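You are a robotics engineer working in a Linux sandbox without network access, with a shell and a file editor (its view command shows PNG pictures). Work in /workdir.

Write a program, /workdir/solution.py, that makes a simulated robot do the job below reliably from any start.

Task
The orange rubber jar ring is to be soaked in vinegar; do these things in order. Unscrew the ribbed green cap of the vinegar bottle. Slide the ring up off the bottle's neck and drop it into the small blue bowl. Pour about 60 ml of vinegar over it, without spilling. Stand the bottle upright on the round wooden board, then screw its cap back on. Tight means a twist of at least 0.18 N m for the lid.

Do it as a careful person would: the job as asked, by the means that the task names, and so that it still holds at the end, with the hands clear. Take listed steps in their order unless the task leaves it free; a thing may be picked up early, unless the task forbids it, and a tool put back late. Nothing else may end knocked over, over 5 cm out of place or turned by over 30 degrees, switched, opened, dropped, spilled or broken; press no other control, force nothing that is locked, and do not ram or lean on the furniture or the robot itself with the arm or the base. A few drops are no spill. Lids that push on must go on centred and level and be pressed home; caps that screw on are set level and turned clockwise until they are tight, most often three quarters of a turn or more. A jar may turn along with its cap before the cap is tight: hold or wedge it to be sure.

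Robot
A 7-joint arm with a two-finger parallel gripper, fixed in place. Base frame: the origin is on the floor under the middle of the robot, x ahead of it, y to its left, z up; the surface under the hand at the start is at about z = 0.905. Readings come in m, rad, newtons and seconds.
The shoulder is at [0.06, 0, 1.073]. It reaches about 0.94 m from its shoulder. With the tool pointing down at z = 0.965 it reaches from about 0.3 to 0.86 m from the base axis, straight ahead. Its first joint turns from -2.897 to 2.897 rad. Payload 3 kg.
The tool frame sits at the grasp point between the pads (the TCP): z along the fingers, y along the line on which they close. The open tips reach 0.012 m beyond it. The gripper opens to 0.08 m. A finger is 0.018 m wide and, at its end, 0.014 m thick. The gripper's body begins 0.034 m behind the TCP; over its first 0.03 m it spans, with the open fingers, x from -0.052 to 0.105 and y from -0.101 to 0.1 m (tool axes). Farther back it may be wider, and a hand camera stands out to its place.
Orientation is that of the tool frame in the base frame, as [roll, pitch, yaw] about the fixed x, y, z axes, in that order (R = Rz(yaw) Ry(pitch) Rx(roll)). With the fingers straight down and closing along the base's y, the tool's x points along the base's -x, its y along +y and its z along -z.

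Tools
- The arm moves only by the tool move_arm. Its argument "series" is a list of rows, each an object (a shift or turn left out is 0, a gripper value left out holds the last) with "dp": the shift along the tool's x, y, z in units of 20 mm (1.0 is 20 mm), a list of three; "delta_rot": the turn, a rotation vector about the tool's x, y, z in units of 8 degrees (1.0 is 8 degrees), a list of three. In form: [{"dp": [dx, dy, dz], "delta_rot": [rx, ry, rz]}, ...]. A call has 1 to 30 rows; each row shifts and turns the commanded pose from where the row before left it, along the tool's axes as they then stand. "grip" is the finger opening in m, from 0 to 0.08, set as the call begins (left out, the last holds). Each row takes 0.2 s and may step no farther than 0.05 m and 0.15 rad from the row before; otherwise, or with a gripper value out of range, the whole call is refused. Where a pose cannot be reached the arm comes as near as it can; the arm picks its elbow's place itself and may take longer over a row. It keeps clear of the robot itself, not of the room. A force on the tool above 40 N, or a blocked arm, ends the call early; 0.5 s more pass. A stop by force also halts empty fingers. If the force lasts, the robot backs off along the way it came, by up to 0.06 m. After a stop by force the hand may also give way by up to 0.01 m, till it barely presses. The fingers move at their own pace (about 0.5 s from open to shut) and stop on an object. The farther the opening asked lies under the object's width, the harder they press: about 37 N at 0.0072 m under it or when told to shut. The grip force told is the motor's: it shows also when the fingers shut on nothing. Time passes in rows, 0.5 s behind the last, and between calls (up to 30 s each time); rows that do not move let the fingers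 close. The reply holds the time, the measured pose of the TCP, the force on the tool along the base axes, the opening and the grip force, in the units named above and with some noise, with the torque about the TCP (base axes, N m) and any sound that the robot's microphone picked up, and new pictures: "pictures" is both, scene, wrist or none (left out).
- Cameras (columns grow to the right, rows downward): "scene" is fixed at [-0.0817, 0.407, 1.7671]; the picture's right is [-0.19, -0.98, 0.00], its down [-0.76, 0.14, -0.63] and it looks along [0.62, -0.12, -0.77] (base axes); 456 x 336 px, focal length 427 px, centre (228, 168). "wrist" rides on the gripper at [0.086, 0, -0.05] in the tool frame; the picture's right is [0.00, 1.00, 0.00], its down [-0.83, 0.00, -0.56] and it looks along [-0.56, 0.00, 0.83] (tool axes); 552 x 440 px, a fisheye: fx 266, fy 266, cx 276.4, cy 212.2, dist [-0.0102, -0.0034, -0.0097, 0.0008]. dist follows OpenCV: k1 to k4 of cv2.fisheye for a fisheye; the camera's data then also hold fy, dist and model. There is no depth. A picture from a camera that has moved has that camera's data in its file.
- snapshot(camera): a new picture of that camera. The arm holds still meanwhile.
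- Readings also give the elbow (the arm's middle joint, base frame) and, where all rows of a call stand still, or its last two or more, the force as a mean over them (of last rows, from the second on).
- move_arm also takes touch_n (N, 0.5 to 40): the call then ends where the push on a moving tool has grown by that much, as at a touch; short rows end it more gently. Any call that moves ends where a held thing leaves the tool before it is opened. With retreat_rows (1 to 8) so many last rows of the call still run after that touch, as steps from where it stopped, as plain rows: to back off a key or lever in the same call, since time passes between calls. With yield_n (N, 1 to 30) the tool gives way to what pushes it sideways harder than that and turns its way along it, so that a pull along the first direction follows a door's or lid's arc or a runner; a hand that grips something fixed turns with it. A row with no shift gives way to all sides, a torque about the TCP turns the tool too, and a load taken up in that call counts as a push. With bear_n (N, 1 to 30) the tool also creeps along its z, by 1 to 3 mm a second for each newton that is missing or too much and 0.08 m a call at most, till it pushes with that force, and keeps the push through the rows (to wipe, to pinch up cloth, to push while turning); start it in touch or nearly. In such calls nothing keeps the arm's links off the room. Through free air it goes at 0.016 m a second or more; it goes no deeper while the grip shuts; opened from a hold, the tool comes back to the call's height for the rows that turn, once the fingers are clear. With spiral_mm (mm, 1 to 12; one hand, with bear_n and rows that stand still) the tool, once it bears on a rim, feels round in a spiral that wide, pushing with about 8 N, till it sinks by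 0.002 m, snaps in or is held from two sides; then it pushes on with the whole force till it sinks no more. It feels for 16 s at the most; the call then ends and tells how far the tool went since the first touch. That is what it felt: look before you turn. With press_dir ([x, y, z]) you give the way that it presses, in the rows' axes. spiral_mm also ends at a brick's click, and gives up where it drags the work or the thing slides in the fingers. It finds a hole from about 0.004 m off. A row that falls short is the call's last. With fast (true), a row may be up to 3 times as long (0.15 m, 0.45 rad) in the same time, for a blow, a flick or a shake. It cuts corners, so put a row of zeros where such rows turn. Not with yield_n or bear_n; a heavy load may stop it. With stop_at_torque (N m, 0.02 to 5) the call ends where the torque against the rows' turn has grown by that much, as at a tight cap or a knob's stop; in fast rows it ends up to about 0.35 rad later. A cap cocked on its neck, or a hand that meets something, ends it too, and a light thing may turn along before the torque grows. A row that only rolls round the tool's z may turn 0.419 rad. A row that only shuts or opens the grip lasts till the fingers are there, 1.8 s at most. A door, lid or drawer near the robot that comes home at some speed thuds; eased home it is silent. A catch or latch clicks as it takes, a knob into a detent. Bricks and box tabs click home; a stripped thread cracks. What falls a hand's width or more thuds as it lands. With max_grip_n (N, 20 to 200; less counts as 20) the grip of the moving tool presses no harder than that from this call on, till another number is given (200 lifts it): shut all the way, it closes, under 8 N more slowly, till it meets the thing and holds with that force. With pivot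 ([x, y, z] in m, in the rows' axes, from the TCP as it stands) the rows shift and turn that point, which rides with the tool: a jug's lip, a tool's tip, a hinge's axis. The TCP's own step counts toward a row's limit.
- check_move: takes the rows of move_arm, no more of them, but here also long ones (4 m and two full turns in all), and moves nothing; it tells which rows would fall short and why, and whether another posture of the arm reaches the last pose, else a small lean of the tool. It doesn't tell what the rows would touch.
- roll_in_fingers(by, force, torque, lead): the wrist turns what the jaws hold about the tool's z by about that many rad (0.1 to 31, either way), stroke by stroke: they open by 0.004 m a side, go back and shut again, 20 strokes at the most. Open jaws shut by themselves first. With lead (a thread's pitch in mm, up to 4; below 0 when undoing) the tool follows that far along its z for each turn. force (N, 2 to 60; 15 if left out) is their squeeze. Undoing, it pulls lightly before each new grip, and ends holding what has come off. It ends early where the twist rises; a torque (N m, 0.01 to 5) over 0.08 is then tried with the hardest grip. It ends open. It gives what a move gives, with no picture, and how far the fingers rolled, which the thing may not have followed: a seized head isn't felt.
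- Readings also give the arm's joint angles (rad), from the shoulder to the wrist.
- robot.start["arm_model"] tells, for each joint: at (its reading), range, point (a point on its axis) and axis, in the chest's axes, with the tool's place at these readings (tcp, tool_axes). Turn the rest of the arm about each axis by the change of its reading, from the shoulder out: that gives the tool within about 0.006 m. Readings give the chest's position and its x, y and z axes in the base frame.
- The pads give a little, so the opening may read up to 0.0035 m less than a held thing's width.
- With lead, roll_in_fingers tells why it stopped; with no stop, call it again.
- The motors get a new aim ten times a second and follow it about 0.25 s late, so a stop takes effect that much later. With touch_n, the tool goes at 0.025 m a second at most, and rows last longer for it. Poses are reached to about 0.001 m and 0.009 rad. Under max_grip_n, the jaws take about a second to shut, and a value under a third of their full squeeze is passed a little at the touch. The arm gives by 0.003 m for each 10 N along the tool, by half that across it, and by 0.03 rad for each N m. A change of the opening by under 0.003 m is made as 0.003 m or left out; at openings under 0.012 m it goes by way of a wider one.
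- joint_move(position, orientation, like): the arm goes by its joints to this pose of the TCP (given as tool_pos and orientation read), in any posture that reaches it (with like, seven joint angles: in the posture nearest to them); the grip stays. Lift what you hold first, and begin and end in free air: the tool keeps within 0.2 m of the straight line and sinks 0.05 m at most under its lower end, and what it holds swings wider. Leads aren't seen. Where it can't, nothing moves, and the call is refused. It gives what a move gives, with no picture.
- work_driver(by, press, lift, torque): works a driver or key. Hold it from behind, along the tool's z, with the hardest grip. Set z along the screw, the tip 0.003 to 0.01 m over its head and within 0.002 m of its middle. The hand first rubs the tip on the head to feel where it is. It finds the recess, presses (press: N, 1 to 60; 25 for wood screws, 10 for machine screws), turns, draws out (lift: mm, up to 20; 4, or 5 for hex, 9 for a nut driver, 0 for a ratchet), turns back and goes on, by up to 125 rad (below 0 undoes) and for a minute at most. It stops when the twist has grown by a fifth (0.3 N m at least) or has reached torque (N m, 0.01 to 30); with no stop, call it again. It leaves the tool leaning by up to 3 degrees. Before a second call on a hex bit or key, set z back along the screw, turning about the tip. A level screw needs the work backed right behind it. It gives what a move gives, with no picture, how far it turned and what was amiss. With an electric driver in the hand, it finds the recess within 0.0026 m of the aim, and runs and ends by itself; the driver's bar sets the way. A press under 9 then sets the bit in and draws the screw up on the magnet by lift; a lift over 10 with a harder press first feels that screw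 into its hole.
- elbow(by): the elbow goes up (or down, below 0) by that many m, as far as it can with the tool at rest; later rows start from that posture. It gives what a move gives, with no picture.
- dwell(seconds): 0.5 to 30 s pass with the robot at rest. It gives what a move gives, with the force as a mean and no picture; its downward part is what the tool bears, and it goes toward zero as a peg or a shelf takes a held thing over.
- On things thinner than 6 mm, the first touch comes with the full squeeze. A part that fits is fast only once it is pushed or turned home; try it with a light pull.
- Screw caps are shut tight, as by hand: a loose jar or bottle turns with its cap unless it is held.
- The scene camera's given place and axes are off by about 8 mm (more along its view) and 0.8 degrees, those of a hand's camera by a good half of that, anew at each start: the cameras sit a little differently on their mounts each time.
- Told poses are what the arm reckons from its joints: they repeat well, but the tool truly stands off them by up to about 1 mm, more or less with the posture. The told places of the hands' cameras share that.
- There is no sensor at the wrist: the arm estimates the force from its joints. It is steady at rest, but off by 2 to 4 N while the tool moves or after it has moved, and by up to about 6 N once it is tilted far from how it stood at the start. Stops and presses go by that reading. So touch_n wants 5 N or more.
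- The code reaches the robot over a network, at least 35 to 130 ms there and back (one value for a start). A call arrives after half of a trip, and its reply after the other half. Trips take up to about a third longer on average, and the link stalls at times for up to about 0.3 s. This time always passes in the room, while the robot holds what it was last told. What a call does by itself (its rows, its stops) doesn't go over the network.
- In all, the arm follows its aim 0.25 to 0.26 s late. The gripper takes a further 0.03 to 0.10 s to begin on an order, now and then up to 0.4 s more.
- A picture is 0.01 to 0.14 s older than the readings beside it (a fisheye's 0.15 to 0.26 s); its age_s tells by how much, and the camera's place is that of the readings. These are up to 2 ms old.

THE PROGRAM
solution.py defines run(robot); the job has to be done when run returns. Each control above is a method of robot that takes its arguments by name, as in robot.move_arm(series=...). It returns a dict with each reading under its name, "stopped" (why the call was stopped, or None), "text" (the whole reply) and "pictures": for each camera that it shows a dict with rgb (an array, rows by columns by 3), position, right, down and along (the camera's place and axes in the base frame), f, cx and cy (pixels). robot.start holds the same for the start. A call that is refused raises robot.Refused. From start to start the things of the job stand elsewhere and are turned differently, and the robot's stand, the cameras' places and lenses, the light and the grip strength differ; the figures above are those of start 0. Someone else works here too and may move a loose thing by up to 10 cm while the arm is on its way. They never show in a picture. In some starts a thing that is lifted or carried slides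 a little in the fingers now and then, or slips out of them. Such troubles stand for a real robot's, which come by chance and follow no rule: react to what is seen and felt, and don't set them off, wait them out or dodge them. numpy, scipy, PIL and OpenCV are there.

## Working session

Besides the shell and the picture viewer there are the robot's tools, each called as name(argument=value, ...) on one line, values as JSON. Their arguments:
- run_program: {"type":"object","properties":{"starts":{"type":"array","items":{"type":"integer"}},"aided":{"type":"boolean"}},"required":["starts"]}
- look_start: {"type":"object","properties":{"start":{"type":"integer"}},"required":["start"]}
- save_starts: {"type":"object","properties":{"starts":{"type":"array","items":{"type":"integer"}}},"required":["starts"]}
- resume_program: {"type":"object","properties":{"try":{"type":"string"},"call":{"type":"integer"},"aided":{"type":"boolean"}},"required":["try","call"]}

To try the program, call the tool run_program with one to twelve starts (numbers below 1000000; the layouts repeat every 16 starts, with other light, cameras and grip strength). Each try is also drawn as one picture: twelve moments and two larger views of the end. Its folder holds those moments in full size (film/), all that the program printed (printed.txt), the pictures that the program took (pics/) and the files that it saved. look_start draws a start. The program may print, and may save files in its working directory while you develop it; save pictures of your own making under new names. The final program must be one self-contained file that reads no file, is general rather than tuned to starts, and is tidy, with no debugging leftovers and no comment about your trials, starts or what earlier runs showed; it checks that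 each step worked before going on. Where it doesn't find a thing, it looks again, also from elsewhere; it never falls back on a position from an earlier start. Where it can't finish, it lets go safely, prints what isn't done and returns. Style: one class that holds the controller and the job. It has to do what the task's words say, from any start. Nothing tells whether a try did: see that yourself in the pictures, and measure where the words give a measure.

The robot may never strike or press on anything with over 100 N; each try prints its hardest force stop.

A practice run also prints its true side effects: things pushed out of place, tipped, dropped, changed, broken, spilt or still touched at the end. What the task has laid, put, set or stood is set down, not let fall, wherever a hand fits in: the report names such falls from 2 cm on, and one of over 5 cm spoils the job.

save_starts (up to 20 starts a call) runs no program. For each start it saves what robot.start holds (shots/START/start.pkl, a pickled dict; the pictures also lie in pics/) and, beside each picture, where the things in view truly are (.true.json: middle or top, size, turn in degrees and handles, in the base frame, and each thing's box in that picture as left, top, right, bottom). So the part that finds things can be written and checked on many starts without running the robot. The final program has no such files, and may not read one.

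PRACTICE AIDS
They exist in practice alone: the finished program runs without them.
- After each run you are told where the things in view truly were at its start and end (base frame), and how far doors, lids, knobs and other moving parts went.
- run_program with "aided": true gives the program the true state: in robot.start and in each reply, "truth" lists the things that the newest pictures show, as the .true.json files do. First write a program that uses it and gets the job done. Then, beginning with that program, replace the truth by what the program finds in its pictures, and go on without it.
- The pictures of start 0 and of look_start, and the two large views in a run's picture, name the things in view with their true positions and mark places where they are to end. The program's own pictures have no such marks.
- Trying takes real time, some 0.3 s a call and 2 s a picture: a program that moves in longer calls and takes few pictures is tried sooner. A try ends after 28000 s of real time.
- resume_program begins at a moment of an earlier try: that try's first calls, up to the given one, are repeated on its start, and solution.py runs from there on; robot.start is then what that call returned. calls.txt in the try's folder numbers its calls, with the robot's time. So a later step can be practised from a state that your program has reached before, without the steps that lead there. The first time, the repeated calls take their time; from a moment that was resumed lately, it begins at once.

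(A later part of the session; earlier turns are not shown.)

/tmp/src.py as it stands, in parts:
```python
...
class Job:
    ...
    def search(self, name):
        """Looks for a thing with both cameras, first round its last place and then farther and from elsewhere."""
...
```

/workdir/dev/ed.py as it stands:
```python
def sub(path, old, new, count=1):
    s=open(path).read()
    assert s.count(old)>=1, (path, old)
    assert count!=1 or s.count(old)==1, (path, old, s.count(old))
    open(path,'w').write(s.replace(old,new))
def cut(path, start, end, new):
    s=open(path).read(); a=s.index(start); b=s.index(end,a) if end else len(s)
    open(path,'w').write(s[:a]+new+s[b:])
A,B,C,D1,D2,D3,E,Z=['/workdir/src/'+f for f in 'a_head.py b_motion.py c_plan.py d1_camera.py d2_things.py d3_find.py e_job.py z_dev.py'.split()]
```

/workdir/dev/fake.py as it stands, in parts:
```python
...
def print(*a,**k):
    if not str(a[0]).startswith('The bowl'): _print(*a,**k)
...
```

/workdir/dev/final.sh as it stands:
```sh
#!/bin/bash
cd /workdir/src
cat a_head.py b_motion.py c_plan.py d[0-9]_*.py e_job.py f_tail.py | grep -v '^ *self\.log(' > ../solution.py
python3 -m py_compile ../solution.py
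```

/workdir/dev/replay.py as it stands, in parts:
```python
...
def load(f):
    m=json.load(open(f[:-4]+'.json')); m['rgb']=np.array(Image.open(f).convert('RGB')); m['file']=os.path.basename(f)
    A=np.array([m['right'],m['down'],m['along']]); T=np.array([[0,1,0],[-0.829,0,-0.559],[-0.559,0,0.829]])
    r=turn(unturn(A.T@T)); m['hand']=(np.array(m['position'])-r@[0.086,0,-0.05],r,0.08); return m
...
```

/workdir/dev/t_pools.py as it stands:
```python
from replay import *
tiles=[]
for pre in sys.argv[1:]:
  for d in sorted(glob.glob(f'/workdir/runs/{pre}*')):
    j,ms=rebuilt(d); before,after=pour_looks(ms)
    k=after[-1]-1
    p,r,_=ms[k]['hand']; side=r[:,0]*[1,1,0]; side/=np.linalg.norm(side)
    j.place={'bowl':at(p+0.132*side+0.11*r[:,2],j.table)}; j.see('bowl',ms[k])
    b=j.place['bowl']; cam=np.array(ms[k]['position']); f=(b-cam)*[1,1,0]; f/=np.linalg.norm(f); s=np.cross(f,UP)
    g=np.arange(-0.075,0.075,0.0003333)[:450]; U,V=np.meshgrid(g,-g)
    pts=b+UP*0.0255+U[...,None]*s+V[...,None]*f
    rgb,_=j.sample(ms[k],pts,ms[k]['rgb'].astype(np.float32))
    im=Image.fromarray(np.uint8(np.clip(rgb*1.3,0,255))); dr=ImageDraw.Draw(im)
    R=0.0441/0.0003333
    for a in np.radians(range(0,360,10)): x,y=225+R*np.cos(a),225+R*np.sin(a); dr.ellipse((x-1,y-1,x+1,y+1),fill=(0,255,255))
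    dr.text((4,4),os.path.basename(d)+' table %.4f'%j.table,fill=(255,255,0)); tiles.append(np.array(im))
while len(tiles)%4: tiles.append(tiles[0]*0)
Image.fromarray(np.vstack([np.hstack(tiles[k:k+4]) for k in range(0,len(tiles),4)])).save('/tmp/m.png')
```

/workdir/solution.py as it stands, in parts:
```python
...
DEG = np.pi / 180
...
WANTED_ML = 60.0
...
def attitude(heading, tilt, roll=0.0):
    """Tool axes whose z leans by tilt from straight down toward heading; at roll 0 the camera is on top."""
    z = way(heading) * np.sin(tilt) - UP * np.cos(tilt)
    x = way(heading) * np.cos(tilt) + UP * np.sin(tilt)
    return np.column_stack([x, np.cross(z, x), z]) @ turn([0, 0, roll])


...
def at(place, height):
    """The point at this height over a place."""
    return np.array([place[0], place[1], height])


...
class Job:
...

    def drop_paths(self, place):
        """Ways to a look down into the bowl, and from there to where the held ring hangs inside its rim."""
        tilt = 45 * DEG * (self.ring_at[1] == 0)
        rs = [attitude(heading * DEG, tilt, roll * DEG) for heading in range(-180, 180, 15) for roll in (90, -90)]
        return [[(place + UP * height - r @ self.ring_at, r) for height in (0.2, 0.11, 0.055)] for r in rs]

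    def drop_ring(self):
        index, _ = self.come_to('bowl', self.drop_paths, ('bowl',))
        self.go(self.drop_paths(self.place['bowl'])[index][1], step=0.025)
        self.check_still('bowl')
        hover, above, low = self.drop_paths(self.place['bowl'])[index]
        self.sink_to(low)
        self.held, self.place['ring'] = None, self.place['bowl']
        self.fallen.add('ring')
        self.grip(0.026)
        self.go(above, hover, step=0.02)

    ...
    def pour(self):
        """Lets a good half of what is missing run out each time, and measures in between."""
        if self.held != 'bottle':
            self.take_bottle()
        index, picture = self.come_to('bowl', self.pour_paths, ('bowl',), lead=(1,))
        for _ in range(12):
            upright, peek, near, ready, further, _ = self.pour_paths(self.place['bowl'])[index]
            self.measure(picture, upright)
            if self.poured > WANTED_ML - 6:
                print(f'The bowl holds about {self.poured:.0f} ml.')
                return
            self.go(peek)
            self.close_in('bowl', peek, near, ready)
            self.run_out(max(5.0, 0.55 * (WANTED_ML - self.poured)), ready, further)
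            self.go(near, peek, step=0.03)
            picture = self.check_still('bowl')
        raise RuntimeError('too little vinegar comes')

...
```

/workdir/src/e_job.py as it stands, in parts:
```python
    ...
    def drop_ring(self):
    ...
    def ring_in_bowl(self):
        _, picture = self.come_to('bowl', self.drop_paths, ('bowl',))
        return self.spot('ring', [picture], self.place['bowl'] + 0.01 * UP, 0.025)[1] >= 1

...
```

View /tmp/m.png

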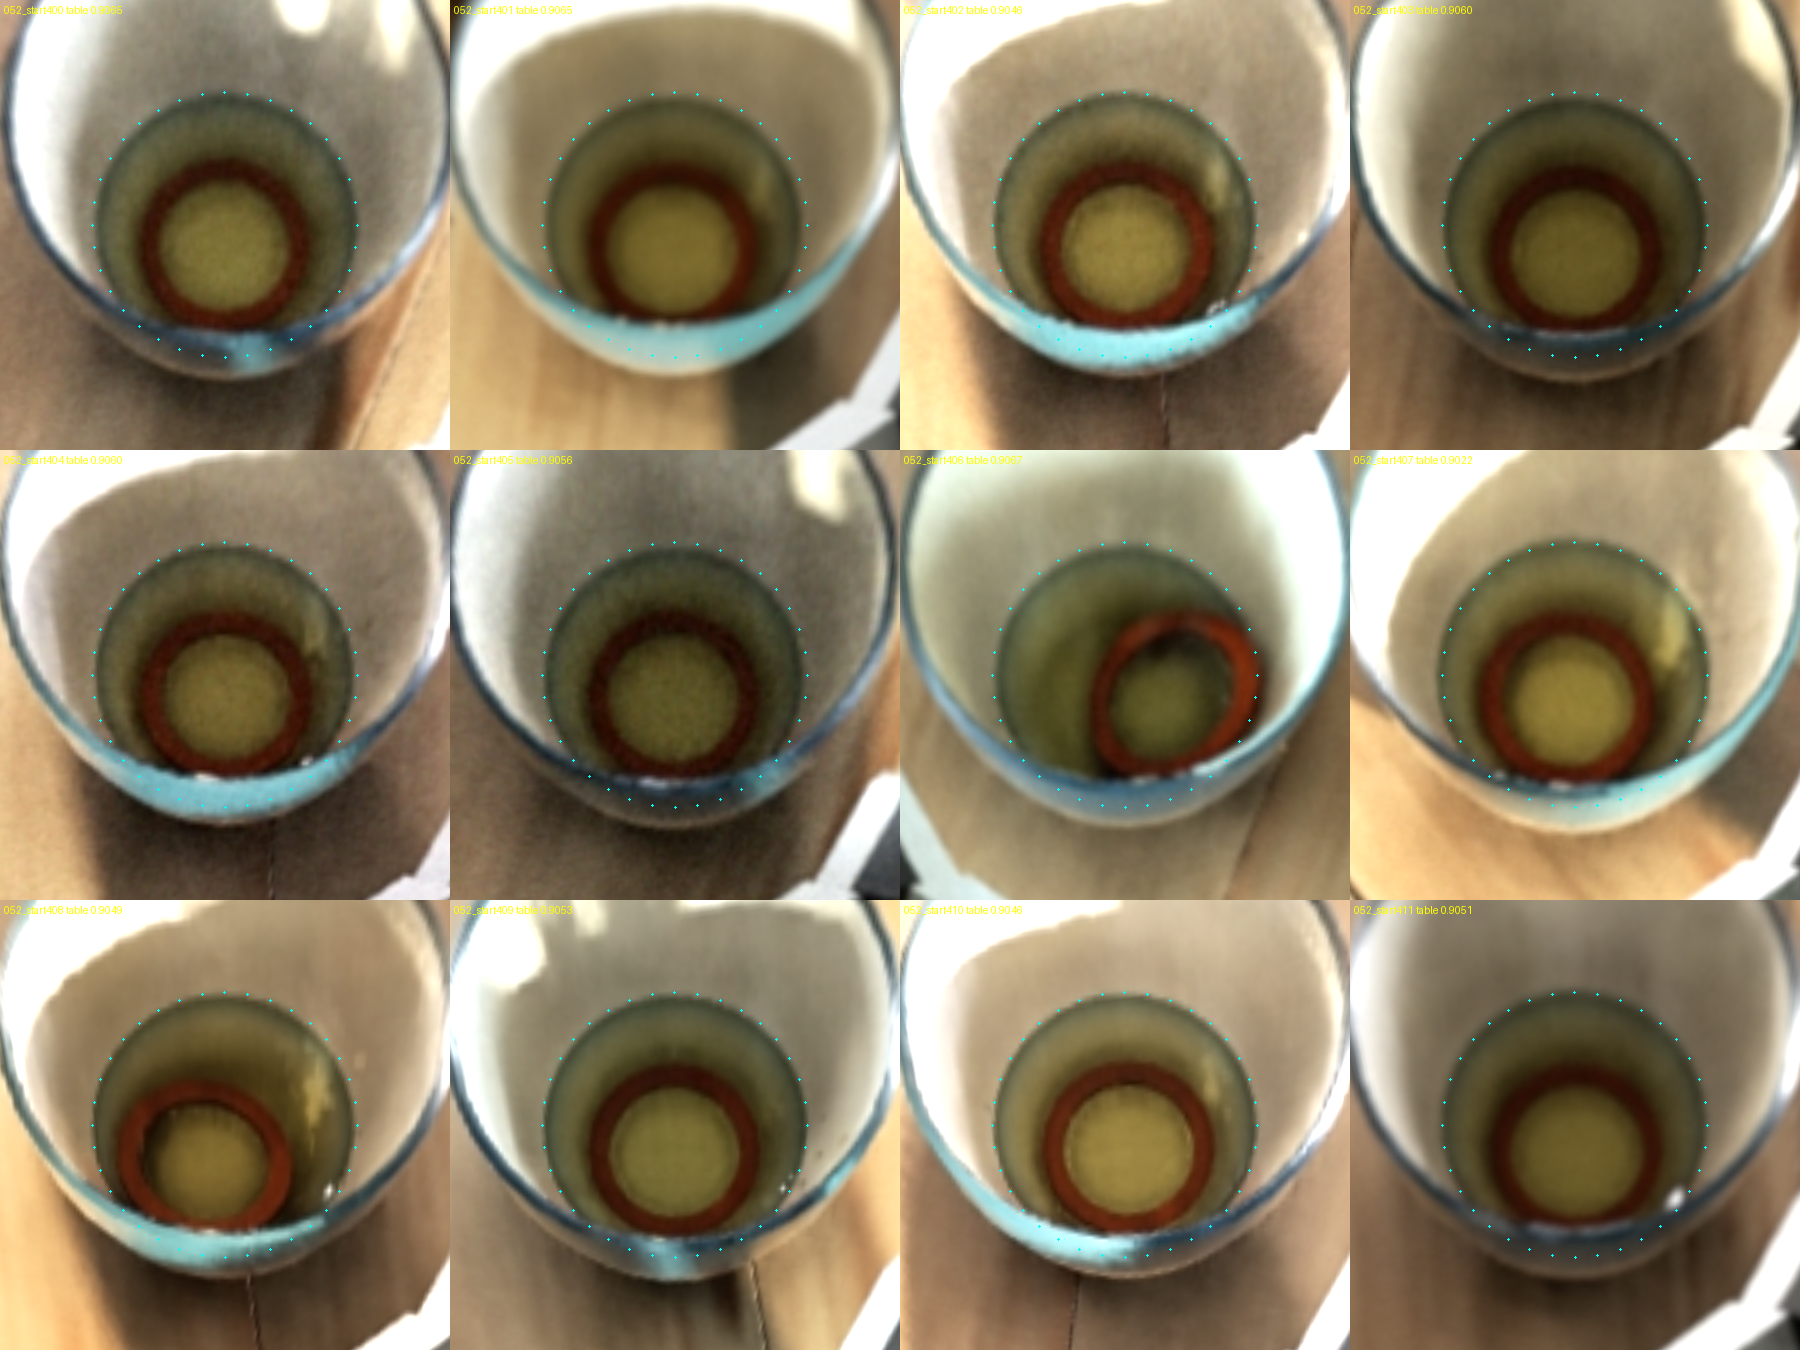

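```bash
cd /workdir/dev; cat > t_land.py <<'E'
import re,glob,pickle,numpy as np
from scipy.spatial.transform import Rotation as R
for f in sorted(glob.glob('/workdir/runs/04[2-9]_*/printed.txt')+glob.glob('/workdir/runs/05[01]_*/printed.txt')):
    t=open(f).read()
    m=re.search(r'>> drop_ring.*?\[(\d+)\] [\d.]+s >> ring_in_bowl.*?spot bowl w[^\n]*?\[([^\]\[]*)\]\s*\n\s*\[\d+\] spot ring w n1 reach 0.025 score (\S+)[^\n]*\[([^\]\[]*)\]\s*\n',t,re.S)
    if not m: continue
    C=pickle.load(open(f[:-11]+'calls.pkl','rb')); k=int(m[1])-1; o=C[k][2]
    r=R.from_euler('xyz',o['orientation']).as_matrix(); fwd=r[:,2]*[1,1,0]
    if np.linalg.norm(fwd)<0.3: continue
    fwd/=np.linalg.norm(fwd); left=np.cross([0,0,1],fwd)
    b=np.array(m[2].split(),float); g=np.array(m[4].split(),float); d=g-b
    print(f[14:26],'ahead %5.1f  left %5.1f  score %s'%(d@fwd*1000,d@left*1000,m[3]),' tip ahead %.1f'%((np.array(o['tool_pos'])-b)@fwd*1000))
E
python3 t_land.py; grep -n "BOWL_R, BOWL_H\|RING_R," ../src/a_head.py
```

```text
044_start115 ahead  -5.5  left   0.0  score 2.25  tip ahead -23.1
044_start116 ahead  -6.6  left   0.9  score 2.18  tip ahead -23.2
044_start119 ahead  -9.0  left  -1.7  score 2.17  tip ahead -24.0
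044_start122 ahead  -8.5  left   1.9  score 2.21  tip ahead -23.4
044_start123 ahead -13.6  left   1.8  score 1.91  tip ahead -22.9
044_start124 ahead  -7.1  left   0.7  score 2.23  tip ahead -23.3
044_start125 ahead  -4.1  left   0.7  score 2.22  tip ahead -23.7
044_start126 ahead  -8.5  left  -2.7  score 2.16  tip ahead -23.0
048_start314 ahead  -8.9  left   0.2  score 2.19  tip ahead -23.2
048_start315 ahead -11.0  left  -0.4  score 2.22  tip ahead -23.5
048_start320 ahead  -8.6  left  -4.5  score 2.20  tip ahead -23.0
049_start331 ahead -10.6  left  -1.6  score 2.18  tip ahead -23.5
049_start336 ahead  -5.9  left  -2.0  score 2.25  tip ahead -23.2
049_start339 ahead -10.6  left   1.4  score 2.09  tip ahead -23.2
049_start340 ahead  -7.2  left   0.7  score 2.16  tip ahead -22.8
049_start341 ahead  -9.3  left  -1.7  score 2.17  tip ahead -22.8
049_start342 ahead  -5.2  left  -1.5  score 2.24  tip ahead -23.5
049_start343 ahead  -9.5  left   1.8  score 2.21  tip ahead -24.0
050_start330 ahead  -2.2  left   1.1  score 2.15  tip ahead -23.0
050_start331 ahead  -9.1  left  -0.5  score 2.18  tip ahead -23.0
050_start346 ahead  -9.6  left   3.3  score 2.18  tip ahead -23.5
050_start362 ahead  -8.4  left  -3.9  score 2.17  tip ahead -24.2
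051_start330 ahead -10.8  left  -4.2  score 2.16  tip ahead -22.6
051_start343 ahead -12.5  left   4.1  score 2.06  tip ahead -23.0
23:RING_R, RING_HOLE_R, RING_SEAT = 0.030, 0.023, 0.1725
24:BOWL_R, BOWL_H = 0.065, 0.066
```

```bash
cd /workdir; cp solution.py old/final_052.py; rm -rf src_052; cp -r src src_052; cd dev; cat > /tmp/e.py <<'E'
from ed import *
cut(E,"    def drop_paths(self","    def drop_ring(self",'''    def drop_paths(self, place):
        """Ways to a look down into the bowl, and from there to where the held ring hangs inside its rim.

        A tilted ring lands on its far edge and falls back toward the hand, so it is let go beyond the middle.
        """
        tilt = 45 * DEG * (self.ring_at[1] == 0)
        rs = [attitude(heading * DEG, tilt, roll * DEG) for heading in range(-180, 180, 15) for roll in (90, -90)]
        return [[(place + at(0.011 * r[:, 2], height) - r @ self.ring_at, r) for height in (0.2, 0.115, 0.061)]
                for r in rs]

''')
sub(E,"0.55 * (WANTED_ML - self.poured)","0.6 * (WANTED_ML - self.poured)")
E
PYTHONPATH=. python3 /tmp/e.py; sh final.sh; grep -n "^def at" -A4 ../solution.py; diff ../old/final_052.py ../solution.py; md5sum ../solution.py
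```

```text
84:def attitude(heading, tilt, roll=0.0):
85-    """Tool axes whose z leans by tilt from straight down toward heading; at roll 0 the camera is on top."""
86-    z = way(heading) * np.sin(tilt) - UP * np.cos(tilt)
87-    x = way(heading) * np.cos(tilt) + UP * np.sin(tilt)
88-    return np.column_stack([x, np.cross(z, x), z]) @ turn([0, 0, roll])
--
121:def at(place, height):
122-    """The point at this height over a place."""
123-    return np.array([place[0], place[1], height])
124-
125-
1223c1223,1226
<         """Ways to a look down into the bowl, and from there to where the held ring hangs inside its rim."""
---
>         """Ways to a look down into the bowl, and from there to where the held ring hangs inside its rim.
> 
>         A tilted ring lands on its far edge and falls back toward the hand, so it is let go beyond the middle.
>         """
1226c1229,1230
<         return [[(place + UP * height - r @ self.ring_at, r) for height in (0.2, 0.11, 0.055)] for r in rs]
---
>         return [[(place + at(0.011 * r[:, 2], height) - r @ self.ring_at, r) for height in (0.2, 0.115, 0.061)]
>                 for r in rs]
1357c1361
<             self.run_out(max(5.0, 0.55 * (WANTED_ML - self.poured)), ready, further)
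---
>             self.run_out(max(5.0, 0.6 * (WANTED_ML - self.poured)), ready, further)
06a590d4b1b9a7f33d65b011fad2d81d  ../solution.py
```

run_program(starts=[412,413,414,415,416,417,418,419,420,421,422,423])

```text
start 412: the program ran to its end; ended at 360 s after 240 calls; force stops 0; side effects: none; picture: runs/053_start412/film.png
truly, at the start (base frame, m): condiment bottle middle [0.291, 0.408, 1.021], turned 116.0 degrees; rubber jar seal middle [0.291, 0.408, 1.077], turned 116.0 degrees; small bowl middle [0.426, 0.654, 0.938], turned 95.0 degrees; round cheese board middle [0.462, 0.309, 0.912], turned 168.0 degrees; lid middle [0.291, 0.408, 1.132], turned 116.0 degrees
truly, at the end (base frame, m): condiment bottle middle [0.464, 0.314, 1.035], turned -1.0 degrees; small bowl middle [0.426, 0.654, 0.938], turned 95.0 degrees; round cheese board middle [0.462, 0.309, 0.912], turned 167.0 degrees; lid middle [0.464, 0.314, 1.146], turned -49.0 degrees
The bowl holds about 62 ml.
The job is done.

start 413: the program ran to its end; ended at 362 s after 242 calls; force stops 0; side effects: none; picture: runs/053_start413/film.png
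truly, at the start (base frame, m): condiment bottle middle [0.392, 0.301, 1.021], turned -114.0 degrees; rubber jar seal middle [0.392, 0.301, 1.077], turned -114.0 degrees; small bowl middle [0.487, 0.545, 0.938], turned -168.0 degrees; round cheese board middle [0.704, 0.268, 0.912], turned -116.0 degrees; lid middle [0.392, 0.301, 1.132], turned -114.0 degrees
truly, at the end (base frame, m): condiment bottle middle [0.703, 0.268, 1.035], turned 150.0 degrees; small bowl middle [0.487, 0.545, 0.938], turned -168.0 degrees; round cheese board middle [0.704, 0.268, 0.912], turned -117.0 degrees; lid middle [0.703, 0.268, 1.146], turned -80.0 degrees
The bowl holds about 55 ml.
The job is done.

start 414: the program ran to its end; ended at 390 s after 255 calls; force stops 0; side effects: none; picture: runs/053_start414/film.png
truly, at the start (base frame, m): condiment bottle middle [0.514, 0.368, 1.021], turned 21.0 degrees; rubber jar seal middle [0.514, 0.368, 1.077], turned 21.0 degrees; small bowl middle [0.503, 0.643, 0.938], turned 53.0 degrees; round cheese board middle [0.679, 0.286, 0.912], turned 29.0 degrees; lid middle [0.514, 0.368, 1.132], turned 21.0 degrees
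truly, at the end (base frame, m): condiment bottle middle [0.678, 0.286, 1.035], turned -123.0 degrees; small bowl middle [0.503, 0.643, 0.938], turned 53.0 degrees; round cheese board middle [0.679, 0.286, 0.912], turned 28.0 degrees; lid middle [0.678, 0.286, 1.146], turned -129.0 degrees
The bowl holds about 62 ml.
The job is done.

start 415: the program ran to its end; ended at 389 s after 251 calls; force stops 0; side effects: none; picture: runs/053_start415/film.png
truly, at the start (base frame, m): condiment bottle middle [0.746, -0.018, 1.021], turned -180.0 degrees; rubber jar seal middle [0.746, -0.018, 1.077], turned -180.0 degrees; small bowl middle [0.75, 0.151, 0.938], turned 40.0 degrees; round cheese board middle [0.458, -0.174, 0.912], turned 38.0 degrees; lid middle [0.746, -0.018, 1.132], turned -180.0 degrees
truly, at the end (base frame, m): condiment bottle middle [0.459, -0.175, 1.035], turned 85.0 degrees; small bowl middle [0.75, 0.151, 0.938], turned 40.0 degrees; round cheese board middle [0.459, -0.175, 0.912], turned 37.0 degrees; lid middle [0.459, -0.175, 1.146], turned 69.0 degrees
The bowl holds about 58 ml.
The job is done.

start 416: the program ran to its end; ended at 385 s after 255 calls; force stops 0; side effects: none; picture: runs/053_start416/film.png
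truly, at the start (base frame, m): condiment bottle middle [0.482, 0.576, 1.021], turned -107.0 degrees; rubber jar seal middle [0.482, 0.576, 1.077], turned -107.0 degrees; small bowl middle [0.363, 0.515, 0.938], turned -133.0 degrees; round cheese board middle [0.537, 0.178, 0.912], turned 72.0 degrees
truly, at the end (base frame, m): condiment bottle middle [0.54, 0.177, 1.035], turned 91.0 degrees; small bowl middle [0.363, 0.515, 0.938], turned -133.0 degrees; round cheese board middle [0.538, 0.179, 0.912], turned 71.0 degrees; lid middle [0.54, 0.177, 1.146], turned 55.0 degrees
The bowl holds about 64 ml.
The job is done.

start 417: the program ran to its end; ended at 407 s after 264 calls; force stops 0; side effects: none; picture: runs/053_start417/film.png
truly, at the start (base frame, m): condiment bottle middle [0.547, 0.392, 1.021], turned 179.0 degrees; rubber jar seal middle [0.547, 0.392, 1.077], turned 179.0 degrees; small bowl middle [0.264, 0.406, 0.938], turned -17.0 degrees; round cheese board middle [0.586, 0.095, 0.912], turned 130.0 degrees
truly, at the end (base frame, m): condiment bottle middle [0.588, 0.093, 1.035], turned 69.0 degrees; small bowl middle [0.264, 0.406, 0.938], turned -17.0 degrees; round cheese board middle [0.587, 0.096, 0.912], turned 129.0 degrees; lid middle [0.588, 0.093, 1.146], turned 75.0 degrees
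The bowl holds about 55 ml.
The job is done.

start 418: the program ran to its end; ended at 398 s after 276 calls; force stops 0; side effects: none; picture: runs/053_start418/film.png
truly, at the start (base frame, m): condiment bottle middle [0.493, 0.317, 1.021], turned 171.0 degrees; rubber jar seal middle [0.493, 0.317, 1.077], turned 171.0 degrees; small bowl middle [0.357, 0.422, 0.938], turned 109.0 degrees; round cheese board middle [0.721, 0.356, 0.912], turned 54.0 degrees; lid middle [0.493, 0.317, 1.132], turned 171.0 degrees
truly, at the end (base frame, m): condiment bottle middle [0.718, 0.356, 1.035], turned 23.0 degrees; small bowl middle [0.357, 0.422, 0.938], turned 109.0 degrees; round cheese board middle [0.722, 0.357, 0.912], turned 53.0 degrees; lid middle [0.718, 0.356, 1.146], turned -98.0 degrees
The bowl holds about 57 ml.
The job is done.

start 419: the program ran to its end; ended at 448 s after 341 calls; force stops 0; side effects: none; picture: runs/053_start419/film.png
truly, at the start (base frame, m): condiment bottle middle [0.547, 0.622, 1.021], turned 172.0 degrees; rubber jar seal middle [0.547, 0.622, 1.077], turned 172.0 degrees; small bowl middle [0.397, 0.52, 0.938], turned -109.0 degrees; round cheese board middle [0.751, 0.421, 0.912], turned 7.0 degrees
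truly, at the end (base frame, m): condiment bottle middle [0.756, 0.417, 1.035], turned -10.0 degrees; small bowl middle [0.397, 0.52, 0.938], turned -109.0 degrees; round cheese board middle [0.751, 0.422, 0.912], turned 6.0 degrees; lid middle [0.756, 0.417, 1.146], turned -7.0 degrees; lilac bunch middle [1.047, 0.194, 1.231], turned -135.0 degrees
The bowl holds about 64 ml.
The job is done.

start 420: the program ran to its end; ended at 362 s after 252 calls; force stops 0; side effects: none; picture: runs/053_start420/film.png
truly, at the start (base frame, m): condiment bottle middle [0.537, 0.458, 1.021], turned 174.0 degrees; rubber jar seal middle [0.537, 0.458, 1.077], turned 174.0 degrees; small bowl middle [0.276, 0.497, 0.938], turned -102.0 degrees; round cheese board middle [0.672, 0.375, 0.912], turned 46.0 degrees; lid middle [0.537, 0.458, 1.132], turned 174.0 degrees
truly, at the end (base frame, m): condiment bottle middle [0.674, 0.374, 1.035], turned 29.0 degrees; small bowl middle [0.276, 0.497, 0.938], turned -102.0 degrees; round cheese board middle [0.672, 0.376, 0.912], turned 45.0 degrees; lid middle [0.674, 0.374, 1.146], turned -105.0 degrees
The bowl holds about 56 ml.
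The job is done.

start 421: the program ran to its end; ended at 348 s after 231 calls; force stops 0; side effects: none; picture: runs/053_start421/film.png
truly, at the start (base frame, m): condiment bottle middle [0.75, 0.145, 1.021], turned 95.0 degrees; rubber jar seal middle [0.75, 0.145, 1.077], turned 95.0 degrees; small bowl middle [0.556, 0.128, 0.938], turned 55.0 degrees; round cheese board middle [0.579, -0.181, 0.912], turned -70.0 degrees
truly, at the end (base frame, m): condiment bottle middle [0.577, -0.184, 1.035], turned -57.0 degrees; small bowl middle [0.556, 0.128, 0.938], turned 55.0 degrees; round cheese board middle [0.579, -0.181, 0.912], turned -71.0 degrees; lid middle [0.577, -0.184, 1.146], turned -61.0 degrees
The bowl holds about 62 ml.
The job is done.

start 422: the program ran to its end; ended at 469 s after 349 calls; force stops 0; side effects: none; picture: runs/053_start422/film.png
truly, at the start (base frame, m): condiment bottle middle [0.491, 0.613, 1.021], turned 8.0 degrees; rubber jar seal middle [0.491, 0.613, 1.077], turned 8.0 degrees; small bowl middle [0.473, 0.408, 0.938], turned 11.0 degrees; round cheese board middle [0.77, 0.36, 0.912], turned -23.0 degrees; lid middle [0.491, 0.613, 1.132], turned 8.0 degrees
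truly, at the end (base frame, m): condiment bottle middle [0.774, 0.357, 1.035], turned -160.0 degrees; small bowl middle [0.473, 0.408, 0.938], turned 11.0 degrees; round cheese board middle [0.771, 0.36, 0.912], turned -25.0 degrees; lid middle [0.774, 0.357, 1.146], turned -166.0 degrees
The bowl holds about 63 ml.
The job is done.

start 423: the program ran to its end; ended at 418 s after 286 calls; force stops 0; side effects: none; picture: runs/053_start423/film.png
truly, at the start (base frame, m): condiment bottle middle [0.622, 0.069, 1.021], turned 131.0 degrees; rubber jar seal middle [0.622, 0.069, 1.077], turned 131.0 degrees; small bowl middle [0.699, 0.221, 0.938], turned 53.0 degrees; round cheese board middle [0.733, -0.294, 0.912], turned -7.0 degrees; lilac bunch middle [0.476, -0.552, 1.231], turned 135.0 degrees
truly, at the end (base frame, m): condiment bottle middle [0.733, -0.294, 1.035], turned -51.0 degrees; small bowl middle [0.699, 0.221, 0.938], turned 53.0 degrees; round cheese board middle [0.733, -0.295, 0.912], turned -8.0 degrees; lid middle [0.733, -0.294, 1.146], turned 81.0 degrees; lilac bunch middle [0.475, -0.55, 1.231], turned 138.0 degrees; tall vase middle [0.488, -0.573, 1.055], turned 135.0 degrees
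The bowl holds about 55 ml.
The job is done.
```

```bash
cd /workdir/dev; timeout 560 python3 t_check.py 053 2>&1 | cut -c5-260; python3 t_pools.py 053
```

```text
start412 full 306 s0.97 [tint 41 edge None level 32 (raw 52 slide 7 s0.93)] [tint 62 edge 58 level 48 (raw 68 slide 7 s0.60)] | 62 ml
start413 full 383 s0.71 [tint 30 edge None level 27 (raw 32 slide 2 s0.93)] [tint 50 edge 49 level 45 (raw 50 slide 2 s0.86)] [tint 55 edge 54 level 50 (raw 56 slide 2 s0.88)] | 55 ml
start414 full 432 s0.80 [tint 32 edge None level 36 (raw 37 slide 1 s0.87)] [tint 47 edge None level 50 (raw 52 slide 1 s0.78)] [tint 62 edge 40 level 65 (raw 66 slide 1 s0.88)] | 62 ml
start415 full 311 s0.84 [tint 41 edge None level 42 (raw 42 slide 0 s0.95)] [tint 59 edge 59 level 58 (raw 58 slide 0 s0.72)] | 58 ml
start416 full 351 s1.00 [tint 40 edge None level 36 (raw 39 slide 1 s0.93)] [tint 58 edge 54 level 51 (raw 54 slide 1 s0.94)] [tint 66 edge 63 level 60 (raw 63 slide 1 s0.84)] | 64 ml
start417 full 426 s0.58 [tint 32 edge None level 35 (raw 35 slide 0 s0.66)] [tint 39 edge None level 44 (raw 44 slide 0 s0.57)] [tint 55 edge 34 level 59 (raw 59 slide 0 s0.52)] | 55 ml
start418 full 416 s0.87 [tint 34 edge None level 36 (raw 36 slide 0 s0.92)] [tint 54 edge 53 level 52 (raw 52 slide 0 s0.94)] [tint 58 edge 57 level 55 (raw 55 slide 0 s0.94)] | 57 ml
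start419 full 316 s0.57 [tint 35 edge None level 40 (raw 40 slide 0 s0.71)] [tint 64 edge 60 level 52 (raw 80 slide 10 s0.43)] | 64 ml
start420 full 406 s0.97 [tint 33 edge None level 38 (raw 38 slide 0 s0.96)] [tint 59 edge None level 52 (raw 52 slide 0 s0.94)] | 56 ml
start421 full 308 s0.94 [tint 53 edge 50 level 50 (raw 50 slide 0 s0.73)] [tint 62 edge 61 level 62 (raw 62 slide 0 s0.73)] | 62 ml
start422 full 343 s0.78 [tint 55 edge None level 47 (raw 47 slide 0 s0.81)] [tint 79 edge 64 level 62 (raw 62 slide 0 s0.81)] | 63 ml
start423 full 331 s0.78 [tint 31 edge None level 33 (raw 33 slide 0 s0.91)] [tint 57 edge 55 level 53 (raw 53 slide 0 s0.82)] | 55 ml
```

View /tmp/m.png

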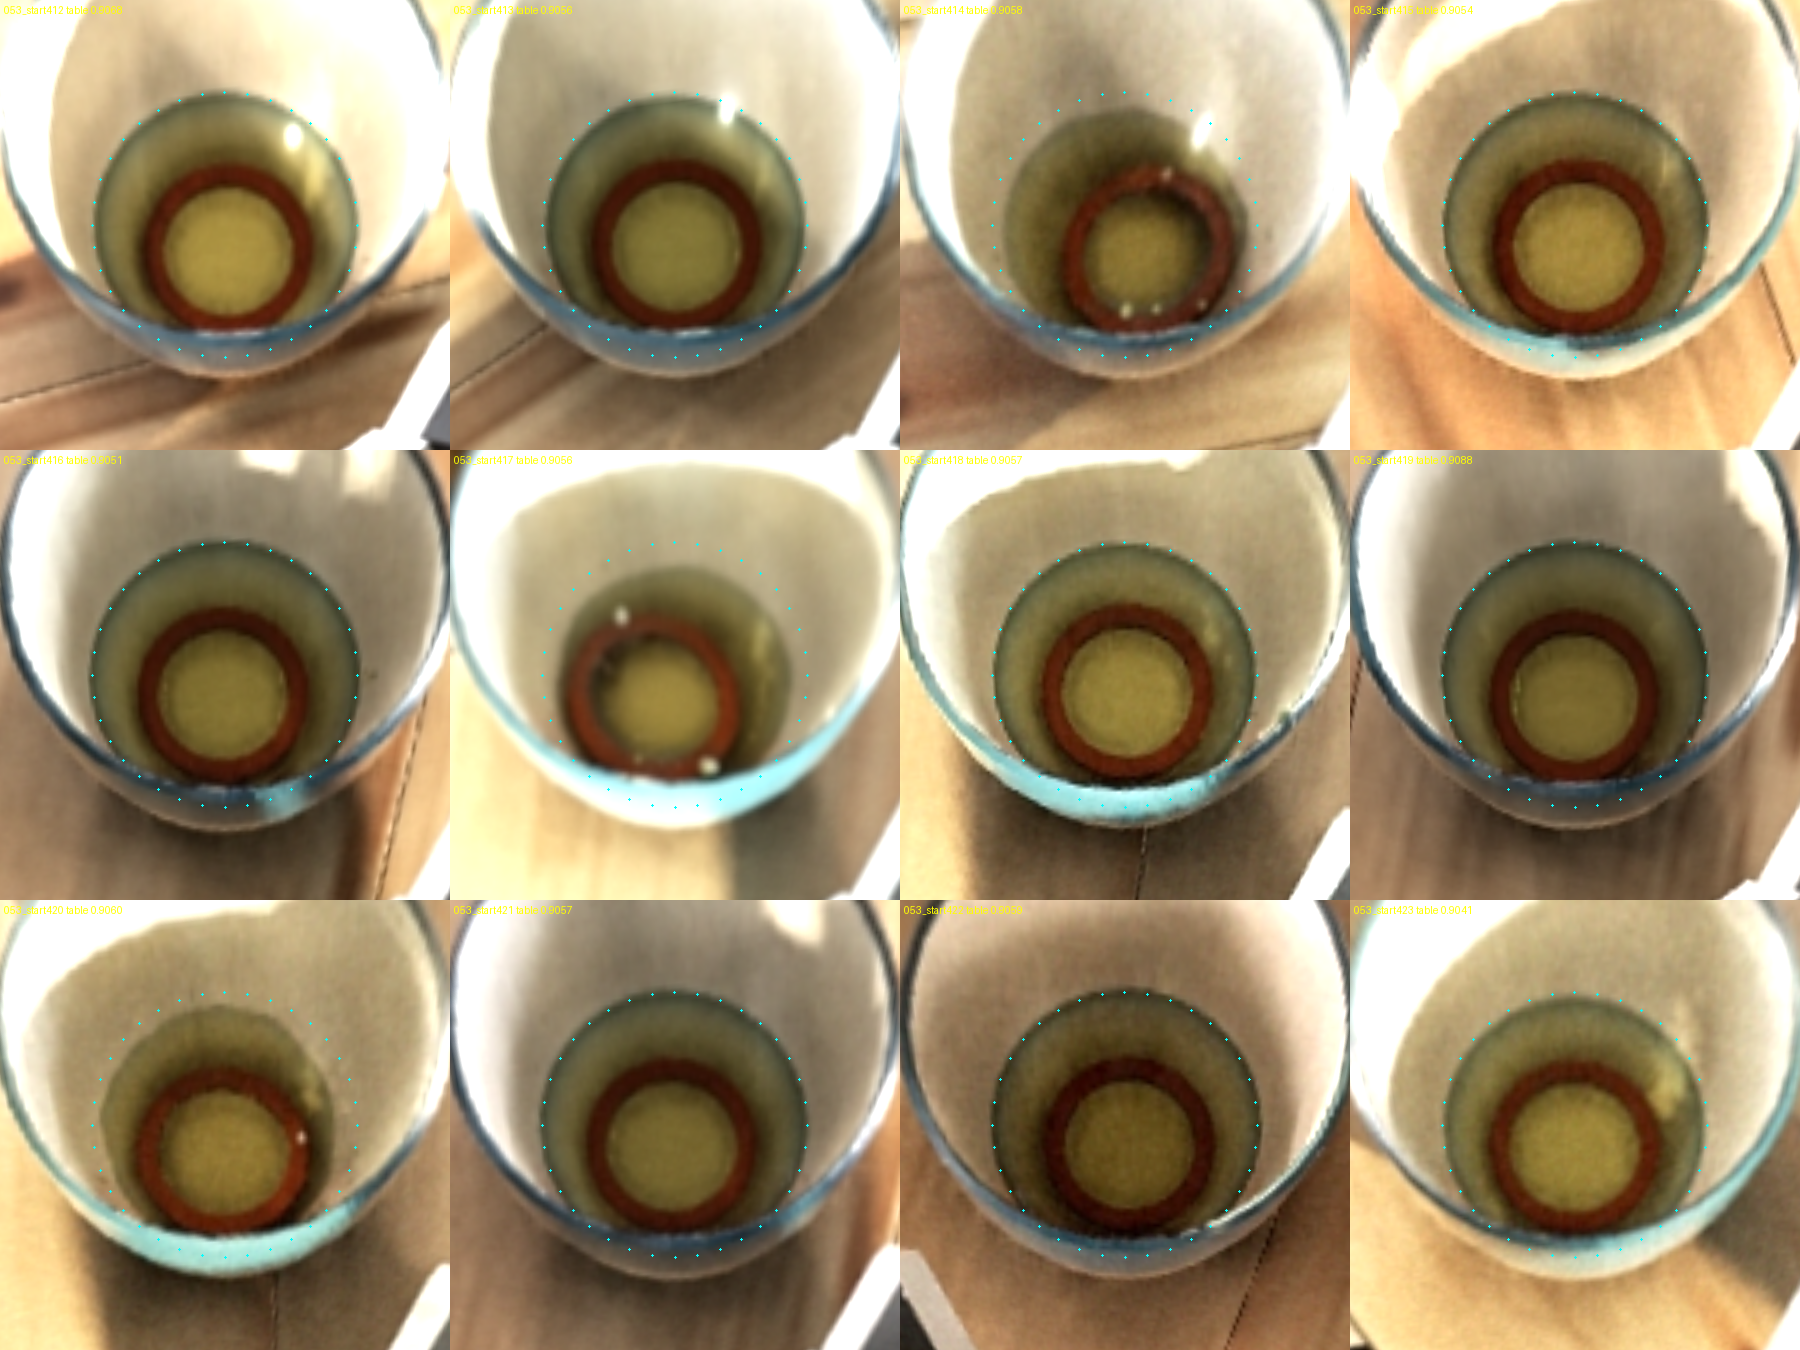

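View /workdir/runs/053_start423/film.png

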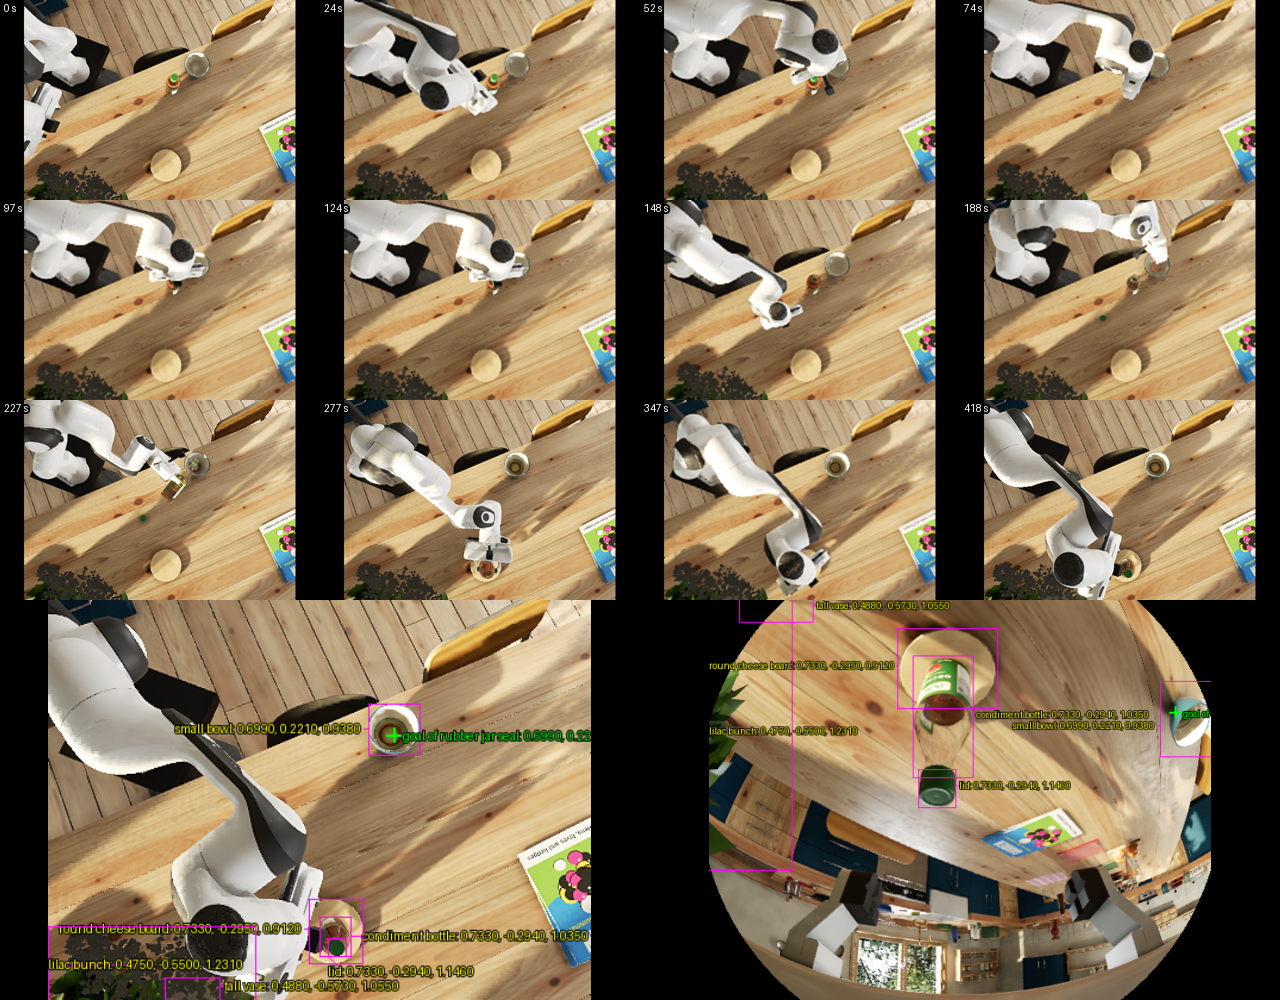

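```bash
cd /workdir; md5sum solution.py; wc -l solution.py src/*.py; ls | head -50; ls dev
```

```text
06a590d4b1b9a7f33d65b011fad2d81d  solution.py
  1445 solution.py
   166 src/a_head.py
   134 src/b_motion.py
   159 src/c_plan.py
   144 src/d1_camera.py
    64 src/d2_things.py
   202 src/d3_find.py
   585 src/e_job.py
     4 src/f_tail.py
    95 src/z_dev.py
  2998 total
__pycache__
dev
old
pics
runs
shots
solution.py
src
src_026
src_032
src_045
src_047
src_052
start0
base.py
build.sh
cal.pkl
cam.py
data.py
db.py
dump.py
e1.py
e10.py
e11.py
e12.py
e13.py
e14.py
e2.py
e3.py
e4.py
e5.py
e6.py
e7.py
e8.py
e9.py
ed.py
fake.py
final.sh
kin.py
last.sh
mk_band.py
mk_board.py
mk_world.py
mont.py
pours.sh
replay.py
resume.py
scores.py
show.sh
slide_part.py
t_314.py
t_ang.py
t_band0.py
t_band1.py
t_band2.py
t_band3.py
t_band4.py
t_band5.py
t_board.py
t_body.py
t_bump.py
t_cal.py
t_cal2.py
t_cal3.py
t_cap.py
t_cap2.py
t_check.py
t_dbg.py
t_det.py
t_glare.py
t_glare2.py
t_land.py
t_lay.py
t_lev0.py
t_lev1.py
t_lev2.py
t_lev3.py
t_lev4.py
t_lev5.py
t_lev6.py
t_lv.py
t_lv2.py
t_lv3.py
t_lv4.py
t_moved.py
t_pinch.py
t_plan.py
t_pools.py
t_pour.py
t_reach.py
t_ring.py
t_ring2.py
t_ringheld.py
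t_ringheld2.py
t_rounds.py
t_scene.py
t_slide.py
t_slide2.py
t_survey.py
t_tall.py
t_vol0.py
t_vol1.py
t_vol2.py
t_vol3.py
t_vol4.py
t_vol5.py
t_vol6.py
t_vol7.py
t_vol8.py
vis.py
world.pkl
```

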